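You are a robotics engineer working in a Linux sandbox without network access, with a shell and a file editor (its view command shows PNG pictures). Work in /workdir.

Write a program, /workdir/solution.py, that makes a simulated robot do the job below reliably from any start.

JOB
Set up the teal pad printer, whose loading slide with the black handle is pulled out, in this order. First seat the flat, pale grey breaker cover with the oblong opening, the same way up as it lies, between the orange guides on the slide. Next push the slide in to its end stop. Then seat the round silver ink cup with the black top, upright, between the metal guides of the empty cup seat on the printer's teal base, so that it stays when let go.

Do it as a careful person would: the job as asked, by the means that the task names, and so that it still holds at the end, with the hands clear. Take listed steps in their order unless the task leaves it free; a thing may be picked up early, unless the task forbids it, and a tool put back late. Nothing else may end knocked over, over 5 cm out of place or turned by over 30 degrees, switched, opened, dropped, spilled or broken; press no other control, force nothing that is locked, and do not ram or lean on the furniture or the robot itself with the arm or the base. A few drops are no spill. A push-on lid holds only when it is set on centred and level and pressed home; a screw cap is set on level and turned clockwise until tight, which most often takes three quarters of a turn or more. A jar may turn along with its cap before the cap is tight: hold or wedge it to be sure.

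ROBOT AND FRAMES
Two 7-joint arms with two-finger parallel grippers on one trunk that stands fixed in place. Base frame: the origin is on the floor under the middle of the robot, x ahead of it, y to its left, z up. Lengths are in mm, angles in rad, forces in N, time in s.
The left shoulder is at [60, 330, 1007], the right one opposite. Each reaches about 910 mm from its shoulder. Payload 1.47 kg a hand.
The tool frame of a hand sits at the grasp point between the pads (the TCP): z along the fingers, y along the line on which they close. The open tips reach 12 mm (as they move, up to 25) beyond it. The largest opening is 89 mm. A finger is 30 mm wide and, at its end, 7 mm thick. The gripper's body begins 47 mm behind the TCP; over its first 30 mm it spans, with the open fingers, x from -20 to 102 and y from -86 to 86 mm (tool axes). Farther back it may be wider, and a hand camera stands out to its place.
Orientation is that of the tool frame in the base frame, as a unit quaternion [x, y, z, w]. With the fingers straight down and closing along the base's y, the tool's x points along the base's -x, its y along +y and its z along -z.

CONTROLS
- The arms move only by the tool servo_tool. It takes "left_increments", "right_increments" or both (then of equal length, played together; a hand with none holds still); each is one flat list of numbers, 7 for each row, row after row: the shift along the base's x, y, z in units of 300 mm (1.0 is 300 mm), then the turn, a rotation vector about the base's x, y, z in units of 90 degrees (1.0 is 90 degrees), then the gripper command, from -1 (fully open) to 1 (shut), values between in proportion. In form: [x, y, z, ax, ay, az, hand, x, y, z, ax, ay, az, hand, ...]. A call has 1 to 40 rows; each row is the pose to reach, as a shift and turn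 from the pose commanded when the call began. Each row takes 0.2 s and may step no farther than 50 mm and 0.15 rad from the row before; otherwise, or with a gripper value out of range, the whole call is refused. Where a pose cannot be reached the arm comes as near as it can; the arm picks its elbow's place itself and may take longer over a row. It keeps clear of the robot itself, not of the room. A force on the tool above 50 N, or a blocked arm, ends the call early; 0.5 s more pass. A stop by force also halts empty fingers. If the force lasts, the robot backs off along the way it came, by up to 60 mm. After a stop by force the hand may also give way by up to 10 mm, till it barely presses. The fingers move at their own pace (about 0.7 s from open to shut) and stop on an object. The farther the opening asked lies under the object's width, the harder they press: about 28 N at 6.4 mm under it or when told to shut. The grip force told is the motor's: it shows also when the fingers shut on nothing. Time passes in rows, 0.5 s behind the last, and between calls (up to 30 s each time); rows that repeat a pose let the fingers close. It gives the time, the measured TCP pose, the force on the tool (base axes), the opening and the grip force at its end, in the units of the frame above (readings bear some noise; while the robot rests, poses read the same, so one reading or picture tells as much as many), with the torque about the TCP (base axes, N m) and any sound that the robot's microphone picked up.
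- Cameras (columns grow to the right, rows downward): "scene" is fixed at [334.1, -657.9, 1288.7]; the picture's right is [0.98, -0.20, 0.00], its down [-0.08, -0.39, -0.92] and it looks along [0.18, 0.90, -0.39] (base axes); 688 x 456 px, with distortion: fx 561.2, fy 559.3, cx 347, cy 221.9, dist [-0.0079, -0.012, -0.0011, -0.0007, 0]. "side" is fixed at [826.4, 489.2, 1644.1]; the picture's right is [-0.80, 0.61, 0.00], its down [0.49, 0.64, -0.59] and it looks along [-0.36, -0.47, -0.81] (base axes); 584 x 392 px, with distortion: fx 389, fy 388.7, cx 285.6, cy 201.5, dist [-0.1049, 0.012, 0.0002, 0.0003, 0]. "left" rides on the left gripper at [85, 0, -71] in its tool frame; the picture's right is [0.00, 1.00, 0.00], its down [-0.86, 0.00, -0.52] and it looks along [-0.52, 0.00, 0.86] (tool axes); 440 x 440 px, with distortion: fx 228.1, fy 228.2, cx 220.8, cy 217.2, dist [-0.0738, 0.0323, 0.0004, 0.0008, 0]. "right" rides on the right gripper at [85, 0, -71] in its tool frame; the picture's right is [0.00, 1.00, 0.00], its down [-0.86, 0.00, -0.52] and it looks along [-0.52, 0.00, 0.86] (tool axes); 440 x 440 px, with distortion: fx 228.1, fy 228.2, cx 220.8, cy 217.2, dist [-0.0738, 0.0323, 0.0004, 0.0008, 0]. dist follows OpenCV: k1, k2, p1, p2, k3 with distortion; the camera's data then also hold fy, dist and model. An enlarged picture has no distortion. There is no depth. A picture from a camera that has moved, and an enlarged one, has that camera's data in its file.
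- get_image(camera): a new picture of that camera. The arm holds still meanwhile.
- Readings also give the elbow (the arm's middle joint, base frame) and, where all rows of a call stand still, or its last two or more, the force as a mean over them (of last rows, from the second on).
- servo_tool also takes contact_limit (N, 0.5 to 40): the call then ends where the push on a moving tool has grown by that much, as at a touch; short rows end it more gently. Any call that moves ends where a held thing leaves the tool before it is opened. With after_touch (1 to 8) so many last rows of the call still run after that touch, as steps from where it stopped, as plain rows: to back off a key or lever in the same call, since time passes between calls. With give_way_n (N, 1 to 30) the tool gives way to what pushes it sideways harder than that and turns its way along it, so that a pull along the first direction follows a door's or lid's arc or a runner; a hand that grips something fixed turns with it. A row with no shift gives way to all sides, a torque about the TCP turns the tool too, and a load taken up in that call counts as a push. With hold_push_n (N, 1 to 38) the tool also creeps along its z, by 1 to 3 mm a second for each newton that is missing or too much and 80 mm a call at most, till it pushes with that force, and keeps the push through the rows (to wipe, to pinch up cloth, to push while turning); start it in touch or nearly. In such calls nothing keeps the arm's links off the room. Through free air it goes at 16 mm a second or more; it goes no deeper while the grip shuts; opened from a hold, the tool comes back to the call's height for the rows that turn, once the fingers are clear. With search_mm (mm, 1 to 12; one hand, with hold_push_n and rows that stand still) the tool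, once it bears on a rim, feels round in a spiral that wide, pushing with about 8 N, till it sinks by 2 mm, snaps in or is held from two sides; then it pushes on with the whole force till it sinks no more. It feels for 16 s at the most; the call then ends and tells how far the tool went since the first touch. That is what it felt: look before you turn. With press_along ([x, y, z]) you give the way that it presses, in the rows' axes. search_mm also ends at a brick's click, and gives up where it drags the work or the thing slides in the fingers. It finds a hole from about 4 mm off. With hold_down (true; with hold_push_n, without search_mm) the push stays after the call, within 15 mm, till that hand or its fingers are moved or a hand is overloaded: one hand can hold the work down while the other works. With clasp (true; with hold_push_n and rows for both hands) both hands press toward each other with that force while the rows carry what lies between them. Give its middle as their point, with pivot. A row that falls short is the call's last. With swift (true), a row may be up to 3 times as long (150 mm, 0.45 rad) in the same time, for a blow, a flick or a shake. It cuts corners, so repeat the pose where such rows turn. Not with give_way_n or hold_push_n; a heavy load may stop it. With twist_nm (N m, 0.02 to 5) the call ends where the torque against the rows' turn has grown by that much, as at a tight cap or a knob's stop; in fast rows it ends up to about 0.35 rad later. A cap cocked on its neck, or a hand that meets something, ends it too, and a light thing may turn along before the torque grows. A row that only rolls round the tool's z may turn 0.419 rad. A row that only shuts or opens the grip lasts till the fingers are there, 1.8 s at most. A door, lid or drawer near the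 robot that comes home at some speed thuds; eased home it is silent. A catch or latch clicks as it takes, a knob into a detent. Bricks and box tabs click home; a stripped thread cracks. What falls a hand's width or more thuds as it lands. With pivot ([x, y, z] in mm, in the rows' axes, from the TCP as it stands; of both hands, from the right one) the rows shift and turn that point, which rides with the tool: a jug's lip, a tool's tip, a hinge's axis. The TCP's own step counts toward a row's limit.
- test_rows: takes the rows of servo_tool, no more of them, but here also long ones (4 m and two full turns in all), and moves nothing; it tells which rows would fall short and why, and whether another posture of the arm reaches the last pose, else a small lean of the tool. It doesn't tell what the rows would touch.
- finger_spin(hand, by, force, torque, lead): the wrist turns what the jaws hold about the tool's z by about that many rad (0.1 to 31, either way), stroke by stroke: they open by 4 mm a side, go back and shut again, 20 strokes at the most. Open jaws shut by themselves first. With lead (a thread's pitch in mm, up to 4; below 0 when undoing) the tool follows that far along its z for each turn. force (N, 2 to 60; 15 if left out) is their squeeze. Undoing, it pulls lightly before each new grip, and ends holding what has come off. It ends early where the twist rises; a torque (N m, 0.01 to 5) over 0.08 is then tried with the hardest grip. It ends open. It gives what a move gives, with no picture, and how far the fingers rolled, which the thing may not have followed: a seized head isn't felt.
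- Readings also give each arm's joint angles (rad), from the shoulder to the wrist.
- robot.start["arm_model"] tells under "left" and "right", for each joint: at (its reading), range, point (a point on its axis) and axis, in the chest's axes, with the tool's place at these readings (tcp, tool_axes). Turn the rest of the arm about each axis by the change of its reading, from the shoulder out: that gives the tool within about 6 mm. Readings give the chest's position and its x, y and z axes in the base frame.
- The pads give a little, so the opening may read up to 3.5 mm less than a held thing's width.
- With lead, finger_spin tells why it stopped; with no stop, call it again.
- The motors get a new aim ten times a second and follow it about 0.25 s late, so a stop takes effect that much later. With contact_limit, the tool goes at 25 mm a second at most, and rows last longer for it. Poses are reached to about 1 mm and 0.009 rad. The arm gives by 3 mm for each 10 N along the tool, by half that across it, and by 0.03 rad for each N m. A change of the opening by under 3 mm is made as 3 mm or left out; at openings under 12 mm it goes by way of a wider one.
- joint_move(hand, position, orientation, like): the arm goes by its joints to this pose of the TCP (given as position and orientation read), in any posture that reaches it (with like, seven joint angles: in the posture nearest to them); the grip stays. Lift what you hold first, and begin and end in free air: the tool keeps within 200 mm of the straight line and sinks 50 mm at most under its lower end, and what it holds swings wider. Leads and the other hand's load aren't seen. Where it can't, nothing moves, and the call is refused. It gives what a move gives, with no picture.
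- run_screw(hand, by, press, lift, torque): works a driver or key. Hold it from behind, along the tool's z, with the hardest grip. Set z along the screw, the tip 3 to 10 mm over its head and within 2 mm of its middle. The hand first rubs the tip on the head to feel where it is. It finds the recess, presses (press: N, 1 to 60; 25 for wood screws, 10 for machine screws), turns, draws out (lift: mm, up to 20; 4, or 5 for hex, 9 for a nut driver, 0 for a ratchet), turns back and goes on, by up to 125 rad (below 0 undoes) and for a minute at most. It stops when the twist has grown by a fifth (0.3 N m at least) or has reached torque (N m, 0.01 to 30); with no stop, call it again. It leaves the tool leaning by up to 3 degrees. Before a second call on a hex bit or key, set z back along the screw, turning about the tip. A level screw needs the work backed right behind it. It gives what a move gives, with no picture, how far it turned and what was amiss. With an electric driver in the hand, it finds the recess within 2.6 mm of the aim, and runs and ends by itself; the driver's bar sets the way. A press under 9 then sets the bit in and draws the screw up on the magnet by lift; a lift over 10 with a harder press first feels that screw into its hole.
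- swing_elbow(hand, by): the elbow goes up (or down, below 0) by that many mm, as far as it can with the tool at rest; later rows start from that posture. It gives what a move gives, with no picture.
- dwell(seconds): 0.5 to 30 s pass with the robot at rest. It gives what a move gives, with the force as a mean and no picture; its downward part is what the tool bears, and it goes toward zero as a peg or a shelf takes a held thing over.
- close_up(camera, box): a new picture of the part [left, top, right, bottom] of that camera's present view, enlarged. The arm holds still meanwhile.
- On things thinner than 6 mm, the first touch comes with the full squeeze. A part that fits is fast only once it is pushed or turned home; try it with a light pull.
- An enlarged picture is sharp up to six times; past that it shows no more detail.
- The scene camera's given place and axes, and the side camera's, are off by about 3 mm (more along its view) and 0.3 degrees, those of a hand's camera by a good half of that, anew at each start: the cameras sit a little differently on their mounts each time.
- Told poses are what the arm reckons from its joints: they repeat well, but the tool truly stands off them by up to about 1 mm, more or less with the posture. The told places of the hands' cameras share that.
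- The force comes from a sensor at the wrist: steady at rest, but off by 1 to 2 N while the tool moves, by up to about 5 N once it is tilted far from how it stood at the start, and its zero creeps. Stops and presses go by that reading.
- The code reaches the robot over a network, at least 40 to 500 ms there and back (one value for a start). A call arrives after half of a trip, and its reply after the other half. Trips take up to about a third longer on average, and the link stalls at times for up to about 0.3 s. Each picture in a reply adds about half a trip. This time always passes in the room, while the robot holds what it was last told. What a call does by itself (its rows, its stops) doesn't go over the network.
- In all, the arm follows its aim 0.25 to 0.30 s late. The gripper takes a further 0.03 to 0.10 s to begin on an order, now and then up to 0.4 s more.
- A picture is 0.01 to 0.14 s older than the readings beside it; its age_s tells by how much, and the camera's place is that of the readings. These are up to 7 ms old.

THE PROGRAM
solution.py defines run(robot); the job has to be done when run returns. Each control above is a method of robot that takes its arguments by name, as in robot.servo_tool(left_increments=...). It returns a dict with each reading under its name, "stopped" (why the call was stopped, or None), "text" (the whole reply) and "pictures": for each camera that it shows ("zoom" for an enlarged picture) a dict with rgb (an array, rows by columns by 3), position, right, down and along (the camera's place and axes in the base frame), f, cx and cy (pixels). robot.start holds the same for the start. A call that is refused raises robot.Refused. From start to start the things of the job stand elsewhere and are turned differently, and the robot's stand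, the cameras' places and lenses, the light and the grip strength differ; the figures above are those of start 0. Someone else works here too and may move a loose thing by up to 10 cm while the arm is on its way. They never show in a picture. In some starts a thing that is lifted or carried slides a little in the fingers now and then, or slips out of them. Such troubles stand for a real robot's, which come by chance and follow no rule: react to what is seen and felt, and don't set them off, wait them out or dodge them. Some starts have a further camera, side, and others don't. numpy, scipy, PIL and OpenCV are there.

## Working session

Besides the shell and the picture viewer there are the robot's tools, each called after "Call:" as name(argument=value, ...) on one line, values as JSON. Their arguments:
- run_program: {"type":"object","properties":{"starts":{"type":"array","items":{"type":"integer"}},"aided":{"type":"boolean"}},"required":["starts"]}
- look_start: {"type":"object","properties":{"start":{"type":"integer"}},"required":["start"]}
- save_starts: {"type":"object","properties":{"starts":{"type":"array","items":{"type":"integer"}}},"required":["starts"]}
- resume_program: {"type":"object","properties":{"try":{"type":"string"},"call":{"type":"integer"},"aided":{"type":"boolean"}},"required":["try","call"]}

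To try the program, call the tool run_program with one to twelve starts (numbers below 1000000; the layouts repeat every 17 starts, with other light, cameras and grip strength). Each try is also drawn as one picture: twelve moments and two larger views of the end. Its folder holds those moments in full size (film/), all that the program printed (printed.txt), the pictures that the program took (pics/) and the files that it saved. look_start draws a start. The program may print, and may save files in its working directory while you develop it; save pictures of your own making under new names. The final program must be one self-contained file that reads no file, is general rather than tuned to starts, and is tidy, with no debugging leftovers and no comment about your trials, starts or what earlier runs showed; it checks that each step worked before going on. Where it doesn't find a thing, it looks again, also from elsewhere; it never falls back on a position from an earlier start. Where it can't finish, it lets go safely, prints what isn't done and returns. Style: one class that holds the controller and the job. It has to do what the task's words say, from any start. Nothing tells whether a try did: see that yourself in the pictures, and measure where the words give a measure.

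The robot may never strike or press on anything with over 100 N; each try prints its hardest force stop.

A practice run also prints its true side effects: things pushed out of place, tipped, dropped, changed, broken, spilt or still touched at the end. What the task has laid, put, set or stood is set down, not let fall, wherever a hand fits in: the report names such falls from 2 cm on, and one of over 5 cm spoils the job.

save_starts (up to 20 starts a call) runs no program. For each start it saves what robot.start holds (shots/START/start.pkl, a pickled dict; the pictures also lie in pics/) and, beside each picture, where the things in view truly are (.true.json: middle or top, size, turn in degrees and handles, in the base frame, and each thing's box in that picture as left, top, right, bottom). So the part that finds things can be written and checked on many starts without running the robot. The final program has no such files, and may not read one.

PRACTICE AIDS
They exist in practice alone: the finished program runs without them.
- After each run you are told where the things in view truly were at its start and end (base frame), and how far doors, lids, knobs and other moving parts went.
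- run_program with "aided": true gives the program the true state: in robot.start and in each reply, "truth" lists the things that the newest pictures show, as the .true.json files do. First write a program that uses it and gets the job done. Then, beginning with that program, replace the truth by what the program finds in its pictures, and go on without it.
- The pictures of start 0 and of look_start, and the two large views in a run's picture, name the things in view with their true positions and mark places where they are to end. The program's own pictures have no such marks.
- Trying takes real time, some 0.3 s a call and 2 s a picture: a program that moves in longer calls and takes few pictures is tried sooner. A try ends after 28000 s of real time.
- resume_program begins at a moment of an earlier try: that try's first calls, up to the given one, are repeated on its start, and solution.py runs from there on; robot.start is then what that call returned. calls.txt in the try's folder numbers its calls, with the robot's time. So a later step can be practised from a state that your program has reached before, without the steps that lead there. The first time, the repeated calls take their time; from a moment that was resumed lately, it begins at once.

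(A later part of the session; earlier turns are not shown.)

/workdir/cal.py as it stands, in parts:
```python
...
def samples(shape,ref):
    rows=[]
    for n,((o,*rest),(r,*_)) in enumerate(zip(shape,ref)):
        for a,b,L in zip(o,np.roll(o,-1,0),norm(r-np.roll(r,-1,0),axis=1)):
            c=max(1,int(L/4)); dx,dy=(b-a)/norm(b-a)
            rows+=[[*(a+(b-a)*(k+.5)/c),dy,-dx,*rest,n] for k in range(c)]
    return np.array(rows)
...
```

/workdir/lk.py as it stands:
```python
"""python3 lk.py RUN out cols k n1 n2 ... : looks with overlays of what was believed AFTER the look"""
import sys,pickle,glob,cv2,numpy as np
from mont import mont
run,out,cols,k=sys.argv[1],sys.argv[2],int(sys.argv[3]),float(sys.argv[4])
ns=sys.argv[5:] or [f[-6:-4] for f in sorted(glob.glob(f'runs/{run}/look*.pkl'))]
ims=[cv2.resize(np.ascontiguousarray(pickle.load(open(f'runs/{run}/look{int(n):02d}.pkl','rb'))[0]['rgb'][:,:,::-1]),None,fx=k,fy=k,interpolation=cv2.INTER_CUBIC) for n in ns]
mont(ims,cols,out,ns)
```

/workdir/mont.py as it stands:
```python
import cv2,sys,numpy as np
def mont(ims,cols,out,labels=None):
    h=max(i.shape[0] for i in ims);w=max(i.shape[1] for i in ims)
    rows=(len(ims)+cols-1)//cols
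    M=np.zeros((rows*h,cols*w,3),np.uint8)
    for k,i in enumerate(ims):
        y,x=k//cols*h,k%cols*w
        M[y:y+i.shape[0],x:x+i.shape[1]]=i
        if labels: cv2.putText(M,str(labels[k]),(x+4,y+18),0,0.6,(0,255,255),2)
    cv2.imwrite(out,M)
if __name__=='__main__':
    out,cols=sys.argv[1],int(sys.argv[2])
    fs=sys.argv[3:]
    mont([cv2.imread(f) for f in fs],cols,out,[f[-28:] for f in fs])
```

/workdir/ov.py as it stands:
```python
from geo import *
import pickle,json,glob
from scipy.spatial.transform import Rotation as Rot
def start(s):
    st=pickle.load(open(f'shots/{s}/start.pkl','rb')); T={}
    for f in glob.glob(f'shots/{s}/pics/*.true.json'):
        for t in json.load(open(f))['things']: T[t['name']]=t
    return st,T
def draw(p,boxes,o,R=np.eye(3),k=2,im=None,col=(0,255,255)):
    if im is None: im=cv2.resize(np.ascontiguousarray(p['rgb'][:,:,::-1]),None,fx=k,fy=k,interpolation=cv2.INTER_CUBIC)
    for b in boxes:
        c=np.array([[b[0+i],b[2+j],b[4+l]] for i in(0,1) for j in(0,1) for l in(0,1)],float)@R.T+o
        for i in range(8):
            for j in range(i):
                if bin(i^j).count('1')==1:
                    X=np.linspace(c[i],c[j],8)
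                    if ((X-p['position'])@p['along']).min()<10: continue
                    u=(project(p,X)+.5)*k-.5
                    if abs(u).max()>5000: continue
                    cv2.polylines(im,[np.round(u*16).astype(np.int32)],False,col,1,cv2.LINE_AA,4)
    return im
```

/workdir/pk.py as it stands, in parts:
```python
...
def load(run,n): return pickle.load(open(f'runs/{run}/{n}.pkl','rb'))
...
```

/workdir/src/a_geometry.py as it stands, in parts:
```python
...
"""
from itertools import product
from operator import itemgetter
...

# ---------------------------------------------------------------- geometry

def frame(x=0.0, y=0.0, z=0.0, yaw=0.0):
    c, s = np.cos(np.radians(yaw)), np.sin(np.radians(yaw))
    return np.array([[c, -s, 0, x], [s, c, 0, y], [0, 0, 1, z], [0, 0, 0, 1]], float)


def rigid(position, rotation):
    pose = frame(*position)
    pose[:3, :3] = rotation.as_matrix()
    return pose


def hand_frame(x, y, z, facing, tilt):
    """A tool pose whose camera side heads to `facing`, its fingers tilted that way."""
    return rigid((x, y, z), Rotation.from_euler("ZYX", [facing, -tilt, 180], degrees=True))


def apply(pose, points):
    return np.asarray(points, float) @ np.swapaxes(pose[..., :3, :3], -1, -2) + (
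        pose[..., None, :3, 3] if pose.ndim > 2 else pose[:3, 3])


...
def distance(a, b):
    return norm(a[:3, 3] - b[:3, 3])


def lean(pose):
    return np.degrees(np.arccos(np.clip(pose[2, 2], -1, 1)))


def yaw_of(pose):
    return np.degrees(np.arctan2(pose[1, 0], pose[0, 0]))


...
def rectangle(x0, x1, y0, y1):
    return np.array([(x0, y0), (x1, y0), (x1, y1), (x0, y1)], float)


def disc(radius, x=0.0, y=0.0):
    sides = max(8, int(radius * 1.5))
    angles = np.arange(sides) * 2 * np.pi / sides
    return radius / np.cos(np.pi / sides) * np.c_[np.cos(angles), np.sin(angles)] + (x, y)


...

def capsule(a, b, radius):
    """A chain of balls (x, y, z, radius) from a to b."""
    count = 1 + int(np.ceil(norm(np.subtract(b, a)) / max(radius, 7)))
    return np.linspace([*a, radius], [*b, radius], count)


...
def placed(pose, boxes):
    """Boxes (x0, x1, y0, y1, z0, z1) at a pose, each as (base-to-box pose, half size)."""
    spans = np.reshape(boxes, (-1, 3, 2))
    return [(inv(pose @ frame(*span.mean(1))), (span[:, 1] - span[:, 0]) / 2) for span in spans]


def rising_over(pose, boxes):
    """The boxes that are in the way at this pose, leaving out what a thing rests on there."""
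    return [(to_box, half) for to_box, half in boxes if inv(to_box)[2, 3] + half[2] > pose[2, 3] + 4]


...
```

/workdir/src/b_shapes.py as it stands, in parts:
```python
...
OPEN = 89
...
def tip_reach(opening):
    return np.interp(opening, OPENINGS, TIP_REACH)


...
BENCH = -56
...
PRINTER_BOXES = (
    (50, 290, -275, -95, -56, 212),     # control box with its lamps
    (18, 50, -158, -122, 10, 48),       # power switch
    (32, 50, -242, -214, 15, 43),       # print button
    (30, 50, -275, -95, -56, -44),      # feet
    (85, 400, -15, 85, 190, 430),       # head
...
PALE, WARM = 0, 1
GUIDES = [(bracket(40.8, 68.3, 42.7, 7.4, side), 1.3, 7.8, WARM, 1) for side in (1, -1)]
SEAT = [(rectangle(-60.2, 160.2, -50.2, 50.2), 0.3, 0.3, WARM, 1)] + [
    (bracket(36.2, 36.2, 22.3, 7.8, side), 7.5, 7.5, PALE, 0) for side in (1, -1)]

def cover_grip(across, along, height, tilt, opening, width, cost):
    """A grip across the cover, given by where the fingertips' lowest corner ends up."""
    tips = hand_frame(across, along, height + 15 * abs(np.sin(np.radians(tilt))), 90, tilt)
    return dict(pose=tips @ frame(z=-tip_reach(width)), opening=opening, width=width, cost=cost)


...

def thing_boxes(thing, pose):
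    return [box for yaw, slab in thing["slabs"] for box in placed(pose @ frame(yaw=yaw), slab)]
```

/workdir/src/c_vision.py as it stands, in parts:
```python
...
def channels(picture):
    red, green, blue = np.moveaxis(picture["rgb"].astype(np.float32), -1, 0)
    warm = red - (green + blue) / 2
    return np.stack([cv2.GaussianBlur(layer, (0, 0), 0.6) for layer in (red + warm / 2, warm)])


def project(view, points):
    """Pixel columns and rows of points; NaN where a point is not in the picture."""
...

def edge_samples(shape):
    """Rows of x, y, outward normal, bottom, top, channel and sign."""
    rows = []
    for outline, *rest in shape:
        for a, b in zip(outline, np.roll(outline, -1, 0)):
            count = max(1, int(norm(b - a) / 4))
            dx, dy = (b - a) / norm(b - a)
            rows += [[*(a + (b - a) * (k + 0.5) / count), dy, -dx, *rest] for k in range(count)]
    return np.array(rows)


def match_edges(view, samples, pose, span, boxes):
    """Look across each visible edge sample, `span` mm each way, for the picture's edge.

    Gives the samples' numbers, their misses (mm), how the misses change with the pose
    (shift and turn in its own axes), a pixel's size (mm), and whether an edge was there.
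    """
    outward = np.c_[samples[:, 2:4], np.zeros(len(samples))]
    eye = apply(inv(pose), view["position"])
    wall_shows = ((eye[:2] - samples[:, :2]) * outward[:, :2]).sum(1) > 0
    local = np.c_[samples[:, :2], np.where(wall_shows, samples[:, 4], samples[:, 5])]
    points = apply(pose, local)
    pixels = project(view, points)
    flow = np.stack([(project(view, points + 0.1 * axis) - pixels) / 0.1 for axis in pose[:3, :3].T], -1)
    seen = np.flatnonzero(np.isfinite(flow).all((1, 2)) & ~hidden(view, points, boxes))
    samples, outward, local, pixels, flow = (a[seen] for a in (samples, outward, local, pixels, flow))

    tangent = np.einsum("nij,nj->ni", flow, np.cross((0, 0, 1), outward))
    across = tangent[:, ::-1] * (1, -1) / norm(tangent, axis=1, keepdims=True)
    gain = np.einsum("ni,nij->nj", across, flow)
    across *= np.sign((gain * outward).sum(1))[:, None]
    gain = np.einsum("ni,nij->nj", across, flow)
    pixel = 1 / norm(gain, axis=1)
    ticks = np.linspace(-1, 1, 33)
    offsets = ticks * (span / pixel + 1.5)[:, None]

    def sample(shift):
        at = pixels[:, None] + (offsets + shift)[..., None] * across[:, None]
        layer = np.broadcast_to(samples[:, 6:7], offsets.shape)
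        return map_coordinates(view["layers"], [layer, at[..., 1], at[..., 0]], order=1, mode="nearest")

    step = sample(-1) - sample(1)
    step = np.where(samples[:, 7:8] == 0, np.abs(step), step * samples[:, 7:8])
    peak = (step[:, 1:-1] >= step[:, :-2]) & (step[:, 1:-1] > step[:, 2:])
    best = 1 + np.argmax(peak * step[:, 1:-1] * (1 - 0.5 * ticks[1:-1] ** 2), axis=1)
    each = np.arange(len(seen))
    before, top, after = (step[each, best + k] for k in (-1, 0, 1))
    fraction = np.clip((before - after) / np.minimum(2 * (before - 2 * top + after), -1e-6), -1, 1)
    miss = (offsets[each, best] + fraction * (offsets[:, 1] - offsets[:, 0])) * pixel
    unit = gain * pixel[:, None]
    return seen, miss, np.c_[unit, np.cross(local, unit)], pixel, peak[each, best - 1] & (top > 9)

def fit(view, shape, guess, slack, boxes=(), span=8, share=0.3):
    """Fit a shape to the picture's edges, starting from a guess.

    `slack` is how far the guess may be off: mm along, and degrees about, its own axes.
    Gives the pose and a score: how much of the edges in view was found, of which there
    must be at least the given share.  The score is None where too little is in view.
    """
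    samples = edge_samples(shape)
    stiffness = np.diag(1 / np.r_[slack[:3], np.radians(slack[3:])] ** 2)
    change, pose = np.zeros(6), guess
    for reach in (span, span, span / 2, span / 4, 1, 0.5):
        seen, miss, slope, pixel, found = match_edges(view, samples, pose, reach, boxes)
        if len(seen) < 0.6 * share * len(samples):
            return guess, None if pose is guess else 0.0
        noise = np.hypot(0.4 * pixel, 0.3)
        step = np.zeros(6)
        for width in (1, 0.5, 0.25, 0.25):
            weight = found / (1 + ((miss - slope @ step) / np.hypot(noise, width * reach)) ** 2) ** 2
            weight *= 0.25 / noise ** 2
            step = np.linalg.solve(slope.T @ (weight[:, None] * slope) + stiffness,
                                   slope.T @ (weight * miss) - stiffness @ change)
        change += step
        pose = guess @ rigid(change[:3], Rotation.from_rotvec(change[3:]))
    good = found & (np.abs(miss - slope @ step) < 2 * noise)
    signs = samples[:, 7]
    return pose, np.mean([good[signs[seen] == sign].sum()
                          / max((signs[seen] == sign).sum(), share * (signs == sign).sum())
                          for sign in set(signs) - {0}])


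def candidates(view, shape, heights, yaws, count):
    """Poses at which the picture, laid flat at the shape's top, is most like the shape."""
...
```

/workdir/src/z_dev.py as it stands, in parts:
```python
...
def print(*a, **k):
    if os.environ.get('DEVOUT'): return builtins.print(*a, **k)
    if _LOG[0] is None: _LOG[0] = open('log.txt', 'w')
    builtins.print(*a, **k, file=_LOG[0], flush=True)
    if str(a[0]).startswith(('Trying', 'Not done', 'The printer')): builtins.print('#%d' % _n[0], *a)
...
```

View /workdir/runs/010_start7/film.png

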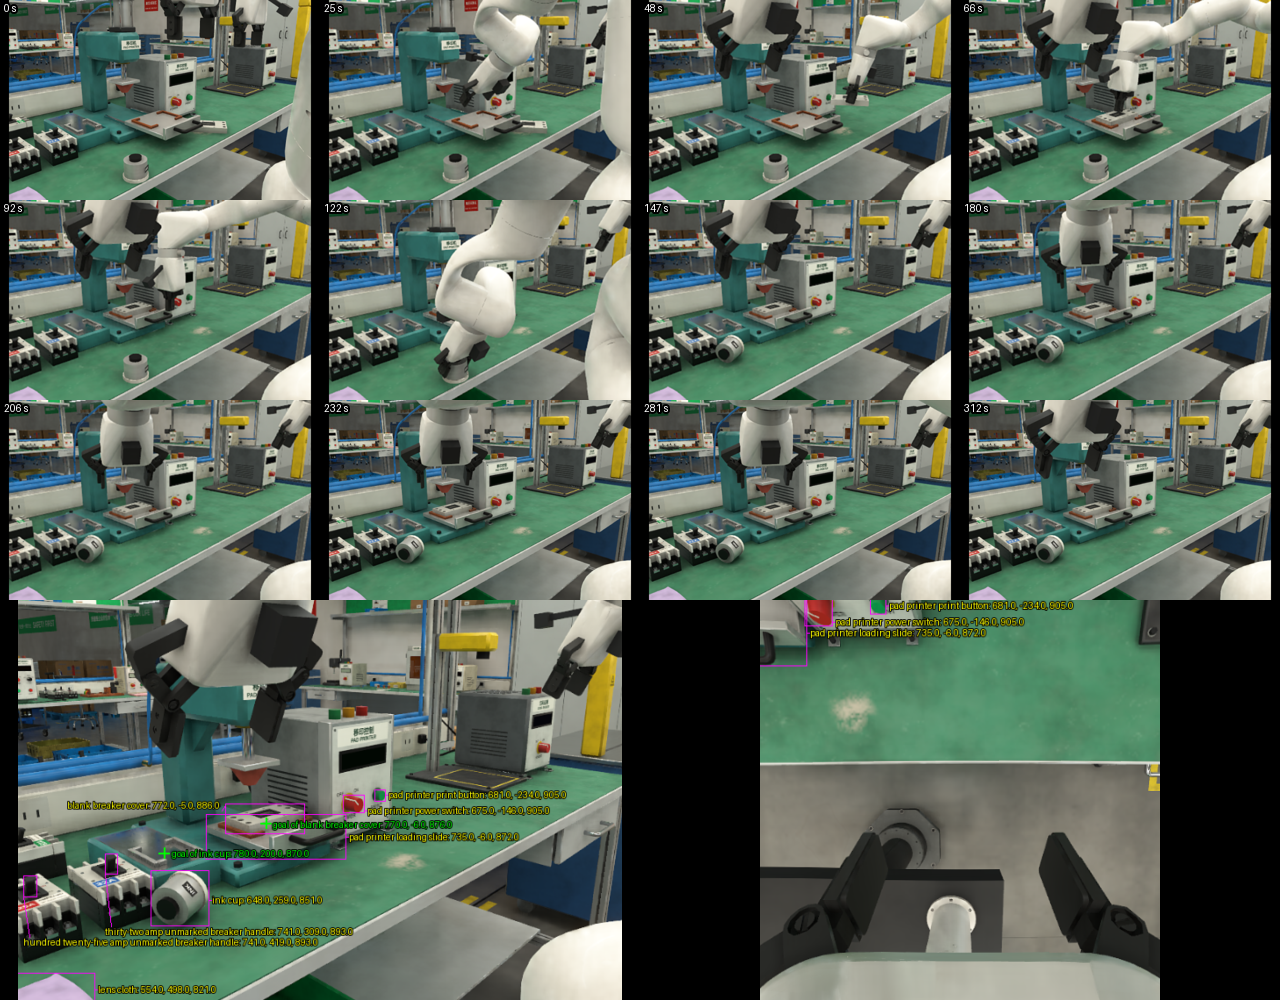

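```bash
cd /workdir && python3 lk.py 010_start7 v/a.png 3 1.0 11 12 13 15 17 19 && python3 - <<'E'
import pickle,numpy as np
st=pickle.load(open('shots/0/start.pkl','rb'))
for h in ('left','right'):
    m=st['arm_model'][h]
    print(h, m if not isinstance(m,dict) else {k:v for k,v in m.items()})
E
cat base.txt | head -40; cat t.py | head -40
```

```text
left {'at': [1.0451, -0.52866, -0.38868, 2.07083, -0.19268, 1.5687, -2.43473], 'range': [[-3.05433, 3.05433], [-2.02458, 2.05949], [-3.05433, 3.05433], [-0.05236, 3.15905], [-3.05433, 3.05433], [-1.65806, 3.10669], [-3.05433, 3.05433]], 'point': [[60.0, 330.0, 0.0], [60.0, 330.0, 0.0], [-14.2, 457.8, 253.0], [24.1, 431.5, 277.5], [294.6, 220.4, 352.1], [294.6, 220.4, 352.1], [352.3, 171.2, 254.9]], 'axis': [[0.0, 0.0, -1.0], [0.865, 0.5018, 0.0], [0.2531, -0.4363, -0.8635], [0.6363, 0.7474, -0.1912], [-0.7609, 0.6489, 0.0044], [0.6489, 0.7609, 0.0003], [0.0016, -0.0017, 1.0]], 'slides': [False, False, False, False, False, False, False], 'tcp': [352.0, 171.5, 105.1], 'tool_axes': [[-1.0, -0.0007, 0.0016], [-0.0007, 1.0, 0.0017], [-0.0016, 0.0017, -1.0]]}
right {'at': [0.71873, -0.20385, -0.06248, 1.67936, -0.01292, 1.66539, -2.48587], 'range': [[-3.05433, 3.05433], [-2.02458, 2.05949], [-3.05433, 3.05433], [-0.05236, 3.15905], [-3.05433, 3.05433], [-1.65806, 3.10669], [-3.05433, 3.05433]], 'point': [[60.0, -330.0, 0.0], [60.0, -330.0, 0.0], [15.3, -369.1, 286.9], [56.1, -337.8, 297.5], [321.0, -135.0, 407.1], [321.0, -135.0, 407.1], [381.3, -88.6, 310.2]], 'axis': [[0.0, 0.0, 1.0], [-0.6585, 0.7526, 0.0], [-0.1524, -0.1333, 0.9793], [-0.6111, 0.7914, 0.0127], [0.7887, 0.6075, 0.0948], [-0.6102, 0.7922, -0.0002], [0.0004, 0.0, -1.0]], 'slides': [False, False, False, False, False, False, False], 'tcp': [381.3, -88.6, 160.4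], 'tool_axes': [[-1.0, -0.0006, -0.0004], [-0.0006, 1.0, 0.0], [0.0004, 0.0, -1.0]]}
import numpy as np, cv2, pickle
from scipy.spatial.transform import Rotation as Rot
DOWN = Rot.from_quat([0,1,0,0])
def ori(yaw=0, tilt=0, head=0):
    return Rot.from_euler('z',head,degrees=True)*Rot.from_euler('y',-tilt,degrees=True)*Rot.from_euler('z',yaw,degrees=True)*DOWN
class C:
    def __init__(s, robot):
        s.r=robot; s.st=dict(robot.start); s.grip={'left':-1,'right':-1}; s.n=0
    def pose(s,h):
        return np.array(s.st[h+'_position'],float), Rot.from_quat(s.st[h+'_orientation'])
    def rows(s,h,p,R,step=40,rv=None):
        p0,R0=s.pose(h)
        d=np.array(p,float)-p0
        if rv is None: rv=(R*R0.inv()).as_rotvec()
        n=int(max(1,np.ceil(np.linalg.norm(d)/step),np.ceil(np.linalg.norm(rv)/0.13)))
        rows=[]
        for k in list(range(1,n+1))+[n]:
            rows+=list(d*k/n/300)+list(rv*k/n/(np.pi/2))+[s.grip[h]]
        return [float(x) for x in rows]
    def move(s,h,p,R,step=40,rv=None,**kw):
        r=s.r.servo_tool(**{h+'_increments':s.rows(h,p,R,step,rv)},**kw)
        s.st.update(r)
        p1,R1=s.pose(h)
        print(h,'to',np.round(p,1),'err',np.round(p1-p,1),round((R1*R.inv()).magnitude(),4),r['stopped'],s.st[h+'_ft_force'],s.st[h+'_joint angles'],list(r['pictures']))
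        return r
    def save(s,name,pic):
        pickle.dump((pic,{k:v for k,v in s.st.items() if k not in('pictures','arm_model')}),open(name+'.pkl','wb'))
    def snap(s,cam,name):
        r=s.r.get_image(camera=cam); p=r['pictures'][cam]; s.save(name,p); return p
    def zoom(s,cam,box,name):
        r=s.r.close_up(camera=cam,box=[int(b) for b in box]); p=r['pictures']['zoom']; s.save(name,p); return p
def proj(p,X):
    d=np.array(X,float)-p['position']
    return np.array([d@p['right']/(d@p['along'])*p['f']+p['cx'],d@p['down']/(d@p['along'])*p['f']+p['cy']])
def truth(robot):
    return {t['name']:t for t in robot.start['truth']}
from ov import *
ims=[]
B=[(85,400,-15,85,190,290),(90,170,-5,75,80,190)]
for s,cam in((0,'scene'),(1,'scene'),(2,'scene'),(4,'scene'),(6,'scene'),(9,'scene'),(12,'scene'),(13,'scene')):
    st,T=start(s); p=st['pictures'][cam]; o=np.array(T['pad printer fixture']['top'])
    im=draw(p,B,o,k=4); u=(project(p,o+(130,35,130))*4).astype(int)
    im=cv2.copyMakeBorder(im,400,400,400,400,0); ims.append(im[u[1]+170:u[1]+630,u[0]+190:u[0]+610])
mont(ims,4,'v/a.png')
```

View /workdir/v/a.png

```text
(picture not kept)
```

```bash
cd /workdir && cp -r src src_v1 && python3 - <<'E'
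import pickle,cv2,numpy as np
from mont import mont
ims=[]
for n,(x,y) in ((13,(170,345)),(15,(104,112)),(17,(284,52)),(19,(161,127))):
    im=pickle.load(open(f'runs/010_start7/look{n:02d}.pkl','rb'))[0]['rgb'][:,:,::-1]
    ims.append(cv2.resize(np.ascontiguousarray(im[y-45:y+45,x-45:x+45]),None,fx=5,fy=5,interpolation=cv2.INTER_CUBIC))
mont(ims,4,'v/a.png')
E
```

```text
(no output)
```

View /workdir/v/a.png

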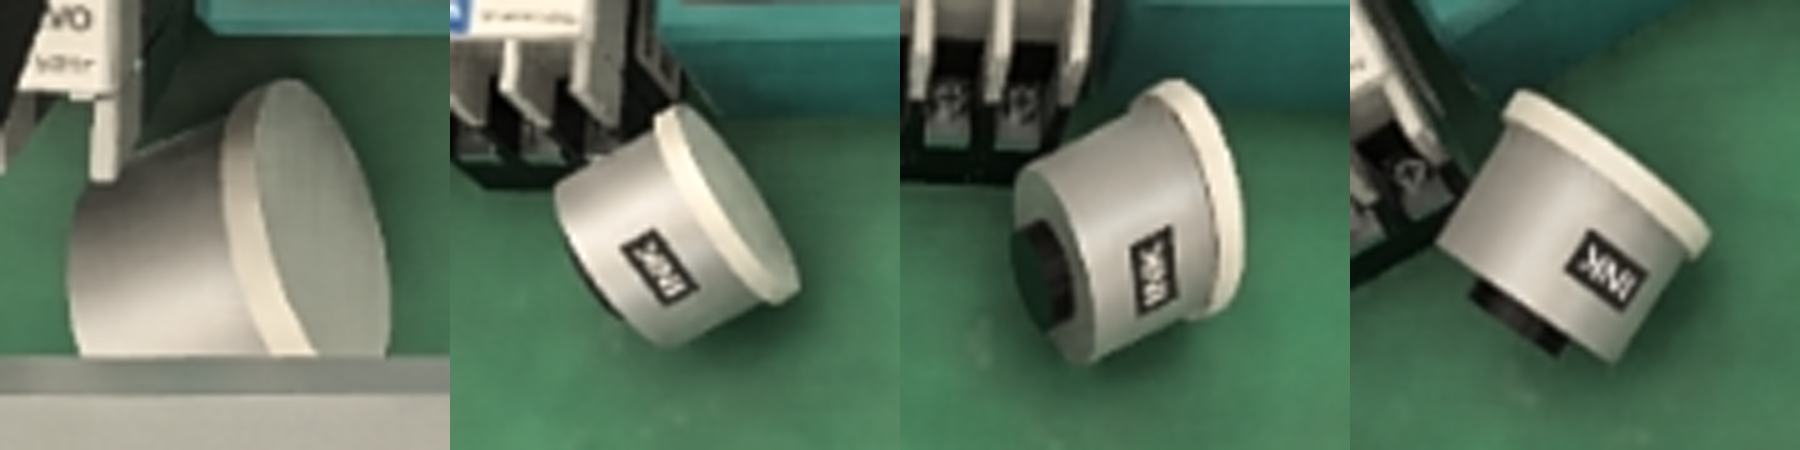

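```bash
cd /workdir && python3 - <<'E'
p='src/a_geometry.py'; s=open(p).read()
s=s.replace("from itertools import product","from functools import partial\nfrom itertools import product")
s=s.replace('''def hand_frame(''','''def turned(axis, angle):
    return rigid((0, 0, 0), Rotation.from_euler(axis, angle, degrees=True))


def hand_frame(''')
s=s.replace('''def capsule(''','''def arc(radius, z, angles):
    return np.c_[radius * np.cos(angles), radius * np.sin(angles), np.full_like(angles, z)]


def trace(line):
    """Points about 4 mm apart along a chain of corners, and its direction at each."""
    sides = np.diff(line, axis=0)
    lengths = norm(sides, axis=1) + 1e-9
    counts = np.maximum(lengths // 4, 1).astype(int)
    side = np.repeat(np.arange(len(sides)), counts)
    part = (np.arange(len(side)) - (np.cumsum(counts) - counts)[side] + 0.5) / counts[side]
    return line[side] + part[:, None] * sides[side], (sides / lengths[:, None])[side]


def capsule(''')
s=s.replace('''    """The boxes that are in the way at this pose, leaving out what a thing rests on there."""
    return [(to_box, half) for to_box, half in boxes if inv(to_box)[2, 3] + half[2] > pose[2, 3] + 4]''',
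'''    """The boxes that are in the way at this pose, leaving out what an upright thing rests on there."""
    return [(to_box, half) for to_box, half in boxes
            if lean(pose) > TIPPED or inv(to_box)[2, 3] + half[2] > pose[2, 3] + 4]''')
s=s.replace('''# ---------------------------------------------------------------- geometry

''','''# ---------------------------------------------------------------- geometry

TIPPED = 10     # a thing that leans by more than this is not upright


''')
open(p,'w').write(s)

p='src/b_shapes.py'; s=open(p).read()
old=s[s.index('def cover_grip('):s.index('def thing_boxes(')]
new='''COVER_SHAPE = ([(rectangle(-37.5, 37.5, -65, 65), 0, 20, PALE, 1), (rectangle(-17, 17, -24, 24), 20, 21.5, PALE, -1)]
               + [(disc(5.75, x, y), 20, 20, PALE, -1) for x in (-23, 0, 23) for y in (-56, 56)]
               + [(disc(2.75, x, y), 20, 20, PALE, -1) for x in (-31, 31) for y in (-20, 20)])
CUP_SHAPE = [(disc(30), 48, 48, PALE, 1), (disc(33), 0, np.nan, PALE, 1), (disc(15.8), 48, 56, PALE, -1)]
CUP_ON_ITS_SIDE = frame(-24, 0, 33) @ turned("y", 94)


def prism_edges(shape, eye):
    """A shape's edges as seen from above: rows of point, direction, way out, channel and sign."""
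    rows = []
    for outline, bottom, top, channel, sign in shape:
        points, ways = trace(np.c_[outline, np.zeros(len(outline))][np.arange(-1, len(outline))])
        outward = np.cross(ways, (0, 0, 1))
        points[:, 2] = np.where(((eye - points) * outward).sum(1) > 0, bottom, top)
        rows.append(np.c_[points, ways, outward, np.full((len(points), 2), (channel, sign))])
    return np.vstack(rows)


def cup_edges(eye):
    """The cup's edges as seen from any side.  From low down, its outline and its bright flange show."""
    reach = norm(eye[:2])
    rise = (eye[2] - 48) / reach
    if rise > 0.6:
        return prism_edges(CUP_SHAPE, eye)
    towards, half = np.arctan2(eye[1], eye[0]), np.arccos(min(30 / reach, 1))
    near, far = towards + np.linspace(-half, half, 22), towards - np.linspace(half, 2 * np.pi - half, 24)
    top = arc(30, 48, far if rise > 0 else near)
    lines = [(np.vstack([arc(30, 9, near[:1]), top, arc(30, 9, near[-1:])]), 24),
             (arc(33, 0, near if eye[2] > 0 else far), 24),
             (arc(33, 6, near), -500)]
    rows = []
    for line, inside in lines:
        points, ways = trace(line)
        rows.append(np.c_[points, ways, points - (0, 0, inside), np.full((len(points), 2), (PALE, 1))])
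    return np.vstack(rows + [prism_edges(CUP_SHAPE[-1:], eye)] * int(rise > 0.25))


def cover_grip(across, along, height, tilt, opening, width, cost):
    """A grip across the cover, given by where the fingertips' lowest corner ends up."""
    tips = hand_frame(across, along, height + 15 * abs(np.sin(np.radians(tilt))), 90, tilt)
    return dict(pose=tips @ frame(z=-tip_reach(width)), opening=opening, width=width, cost=cost)


# A posture is what the thing looks like from above, the yaws at which to look for that,
# and the poses that the thing may have there.  The first posture is the upright one.
COVER = dict(
    name="breaker cover",
    edges=partial(prism_edges, COVER_SHAPE),
    postures=[(COVER_SHAPE, range(0, 180, 10), [frame()]),
              (COVER_SHAPE, range(0, 180, 10), [turned(axis, angle) for axis in "xy" for angle in (-40, -20, 20, 40)])],
    spins=(0, 180),
    slabs=[(0, (-37.5, 37.5, -65, 65, 0, 20))],
    balls=np.vstack([capsule((x, -56, 10), (x, 56, 10), 10) for x in (-28.5, 0, 28.5)]),
    grips=([cover_grip(0, along, 3.5, tilt, OPEN, 75, abs(along) / 3 + tilt ** 2 / 25)
            for along in (0, -16, 16, -34, 34, -52, 52) for tilt in (0, 15, 30, -15)]
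           # Where no finger fits beside the cover, one goes into its opening.
           + [cover_grip(across, 6, 12, 22, 40, 29.5, 300) for across in (-23, 23)]),
    nest=partial(prism_edges, GUIDES),
    sight=30,
    retreat=28)

CUP = dict(
    name="ink cup",
    edges=cup_edges,
    postures=[(CUP_SHAPE, [0], [frame()]),
              ([(disc(29), 31, 31, PALE, 1)], [0], [frame(yaw=yaw) @ CUP_ON_ITS_SIDE for yaw in range(0, 360, 30)])],
    spins=range(0, 360, 15),
    slabs=[(yaw, (-29, 29, -15, 15, 0, 52)) for yaw in (0, 60, 120)],
    balls=np.vstack([np.c_[disc(25), np.full((37, 2), (z, 7))][::2] for z in (7, 24, 41)]),
    grips=[dict(pose=hand_frame(0, 0, 38, 0, tilt), opening=82, width=60, cost=abs(tilt - 30))
           for tilt in (30, 15, 45, 0)],
    nest=partial(prism_edges, SEAT),
    sight=0,
    retreat=62)


'''
s=s.replace("\n\n"+old,new)
open(p,'w').write(s)

p='src/c_vision.py'; s=open(p).read()
s=s.replace(s[s.index('def edge_samples('):s.index('def match_edges(')],'')
s=s.replace('''    outward = np.c_[samples[:, 2:4], np.zeros(len(samples))]
    eye = apply(inv(pose), view["position"])
    wall_shows = ((eye[:2] - samples[:, :2]) * outward[:, :2]).sum(1) > 0
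    local = np.c_[samples[:, :2], np.where(wall_shows, samples[:, 4], samples[:, 5])]
    points = apply(pose, local)
''','''    points = apply(pose, samples[:, :3])
''')
s=s.replace('''    samples, outward, local, pixels, flow = (a[seen] for a in (samples, outward, local, pixels, flow))

    tangent = np.einsum("nij,nj->ni", flow, np.cross((0, 0, 1), outward))''','''    pixels, flow = pixels[seen], flow[seen]
    local, ways, outward, channel, sign = np.hsplit(samples[seen], (3, 6, 9, 10))

    tangent = np.einsum("nij,nj->ni", flow, ways)''')
s=s.replace("np.broadcast_to(samples[:, 6:7], offsets.shape)","np.broadcast_to(channel, offsets.shape)")
s=s.replace("np.where(samples[:, 7:8] == 0, np.abs(step), step * samples[:, 7:8])","np.where(sign == 0, np.abs(step), step * sign)")
s=s.replace('''def fit(view, shape, guess, slack, boxes=(), span=8, share=0.3):
    """Fit a shape to the picture's edges, starting from a guess.

    `slack` is how far the guess may be off: mm along, and degrees about, its own axes.''','''def fit(view, edges, guess, slack, boxes=(), span=8, share=0.3):
    """Fit a thing's edges to those in the picture, starting from a guess.

    `slack` is how far the guess may be off: mm along, and degrees about, the base's axes.''')
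s=s.replace('''    samples = edge_samples(shape)
    stiffness = np.diag(1 / np.r_[slack[:3], np.radians(slack[3:])] ** 2)
''','''    axes = np.kron(np.eye(2), guess[:3, :3])
    stiffness = axes.T @ np.diag(1 / np.r_[slack[:3], np.radians(slack[3:])] ** 2) @ axes
''')
s=s.replace('''        seen, miss, slope, pixel, found = match_edges(''','''        samples = edges(apply(inv(pose), view["position"]))
        seen, miss, slope, pixel, found = match_edges(''')
s=s.replace("signs = samples[:, 7]","signs = samples[:, -1]")
open(p,'w').write(s)
E
cat > vt.py <<'E'
"""offline vision tests"""
import time,sys,pickle,json,glob
exec(open('src/a_geometry.py').read()); exec(open('src/b_shapes.py').read()); exec(open('src/c_vision.py').read())
from mont import mont
def look(run,n):
    v,printer,nests,where,held,st=pickle.load(open(f'runs/{run}/look{n:02d}.pkl','rb')); v['layers']=channels(v); return v,printer,nests,where,held,st
def overlay(v,edges,pose,boxes=(),k=2,im=None):
    if im is None: im=cv2.resize(np.ascontiguousarray(v['rgb'][:,:,::-1]),None,fx=k,fy=k,interpolation=cv2.INTER_CUBIC)
    s=edges(apply(inv(pose),v['position']))
    seen,miss,slope,pixel,found=match_edges(v,s,pose,0.5,boxes)
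    u=project(v,apply(pose,s[:,:3]))
    good=found&(abs(miss)<2*np.hypot(.4*pixel,.3))
    for i,g in zip(seen,good):
        cv2.circle(im,tuple(np.int32(np.round(((u[i]+.5)*k-.5)*16))),20,(255,0,0) if g else (0,0,255),-1,cv2.LINE_AA,4)
    return im
def crop(v,im,pose,k,r=50):
    u=np.nan_to_num(project(v,apply(pose,[0,0,20])),nan=220)*k; im=cv2.copyMakeBorder(im,r*k,r*k,r*k,r*k,0); x,y=u.astype(int); return im[y:y+2*r*k,x:x+2*r*k]
def fmt(p): 
    return '(%6.1f %6.1f %6.1f | yaw %6.1f lean %4.1f toward %4.0f)'%(*p[:3,3],yaw_of(p),lean(p),np.degrees(np.arctan2(p[1,2],p[0,2])))
E
cat > t1.py <<'E'
from vt import *
ims=[]
for n in (13,15,16,17,18,19,20,21):
    v,pr,nests,where,held,st=look('010_start7',n); t=time.time()
    shape,yaws,poses=CUP['postures'][1]; boxes=placed(pr,PRINTER_BOXES)
    res=[]
    for i,g in enumerate(candidates(v,shape,[pr[2,3]+BENCH],yaws,8)):
        for p in poses:
            q,s=fit(v,cup_edges,g@p,(20,20,5,2,2,20),boxes,share=.45); res.append((s or 0,i,q))
    res.sort(key=lambda r:-r[0]); print(n,'%.1fs'%(time.time()-t))
    last=[]
    for s,i,q in res:
        if len(last)<3 and all(distance(q,l)>10 for l in last): print('   %.2f'%s,i,fmt(q),apply(q,[0,0,28]).round()); last.append(q)
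    if res: ims.append(crop(v,overlay(v,cup_edges,res[0][2],boxes,4),res[0][2],4,45))
mont(ims,4,'v/a.png')
E
python3 t1.py
```

```text
13 0.9s
   0.44 4 ( 805.6  253.7  849.7 | yaw   91.2 lean 93.9 toward  -89) [806. 226. 848.]
   0.44 1 ( 918.4  202.1  849.4 | yaw  -92.6 lean 93.6 toward   89) [919. 230. 848.]
   0.38 7 ( 815.6  430.1  850.7 | yaw    0.7 lean 93.6 toward  180) [788. 430. 849.]
15 1.0s
   0.95 0 ( 662.3  239.2  849.3 | yaw  -65.6 lean 95.3 toward  114) [651. 265. 847.]
   0.43 1 ( 518.9 -136.2  849.7 | yaw -167.7 lean 93.5 toward   12) [ 546. -131.  848.]
   0.42 2 ( 746.4  444.5  850.5 | yaw   70.1 lean 93.6 toward -110) [737. 418. 849.]
16 0.9s
   0.52 6 ( 453.3    0.9  850.4 | yaw    0.1 lean 93.9 toward -180) [425.   1. 849.]
   0.51 5 ( 678.8 -717.9  851.3 | yaw  179.0 lean 93.9 toward   -1) [ 707. -718.  849.]
   0.45 1 ( 709.9 -283.2  850.3 | yaw  -99.6 lean 93.8 toward   81) [ 714. -256.  848.]
17 1.1s
   0.81 1 ( 662.2  237.2  850.6 | yaw  -64.6 lean 94.0 toward  115) [650. 262. 849.]
   0.54 3 ( 717.3  663.6  850.3 | yaw  -91.9 lean 94.0 toward   88) [718. 692. 848.]
   0.50 2 ( 677.8  677.6  850.6 | yaw  179.2 lean 94.1 toward   -1) [706. 677. 849.]
18 0.7s
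   0.40 5 ( 753.6 -287.1  850.9 | yaw  144.7 lean 93.9 toward  -35) [ 776. -303.  849.]
   0.37 0 ( 530.3 -135.5  852.4 | yaw  142.3 lean 95.3 toward  -39) [ 552. -153.  850.]
   0.35 7 ( 227.0 -314.6  851.5 | yaw  114.8 lean 94.2 toward  -64) [ 239. -340.  849.]
19 1.0s
   0.80 0 ( 664.1  236.9  850.2 | yaw  -62.6 lean 94.4 toward  115) [652. 262. 848.]
   0.54 0 ( 643.9  277.9  848.2 | yaw  110.6 lean 90.9 toward  -64) [656. 253. 848.]
   0.44 5 ( 748.5  445.1  850.7 | yaw  -58.8 lean 93.6 toward  121) [734. 469. 849.]
20 1.0s
   0.39 5 ( 785.8  387.2  849.4 | yaw  -55.3 lean 94.4 toward  125) [770. 410. 847.]
   0.36 3 ( 762.8  236.9  851.1 | yaw -118.0 lean 93.6 toward   62) [776. 262. 849.]
   0.34 3 ( 781.8  247.6  849.5 | yaw  -35.1 lean 94.1 toward  145) [759. 264. 847.]
21 0.8s
   0.39 6 ( 777.7  281.8  850.7 | yaw  112.3 lean 94.4 toward  -68) [788. 256. 849.]
   0.37 3 ( 665.4 -243.2  851.3 | yaw  172.7 lean 94.1 toward   -7) [ 693. -247.  849.]
   0.37 1 ( 544.8  -85.5  849.9 | yaw   88.7 lean 93.8 toward  -91) [ 544. -113.  848.]
```

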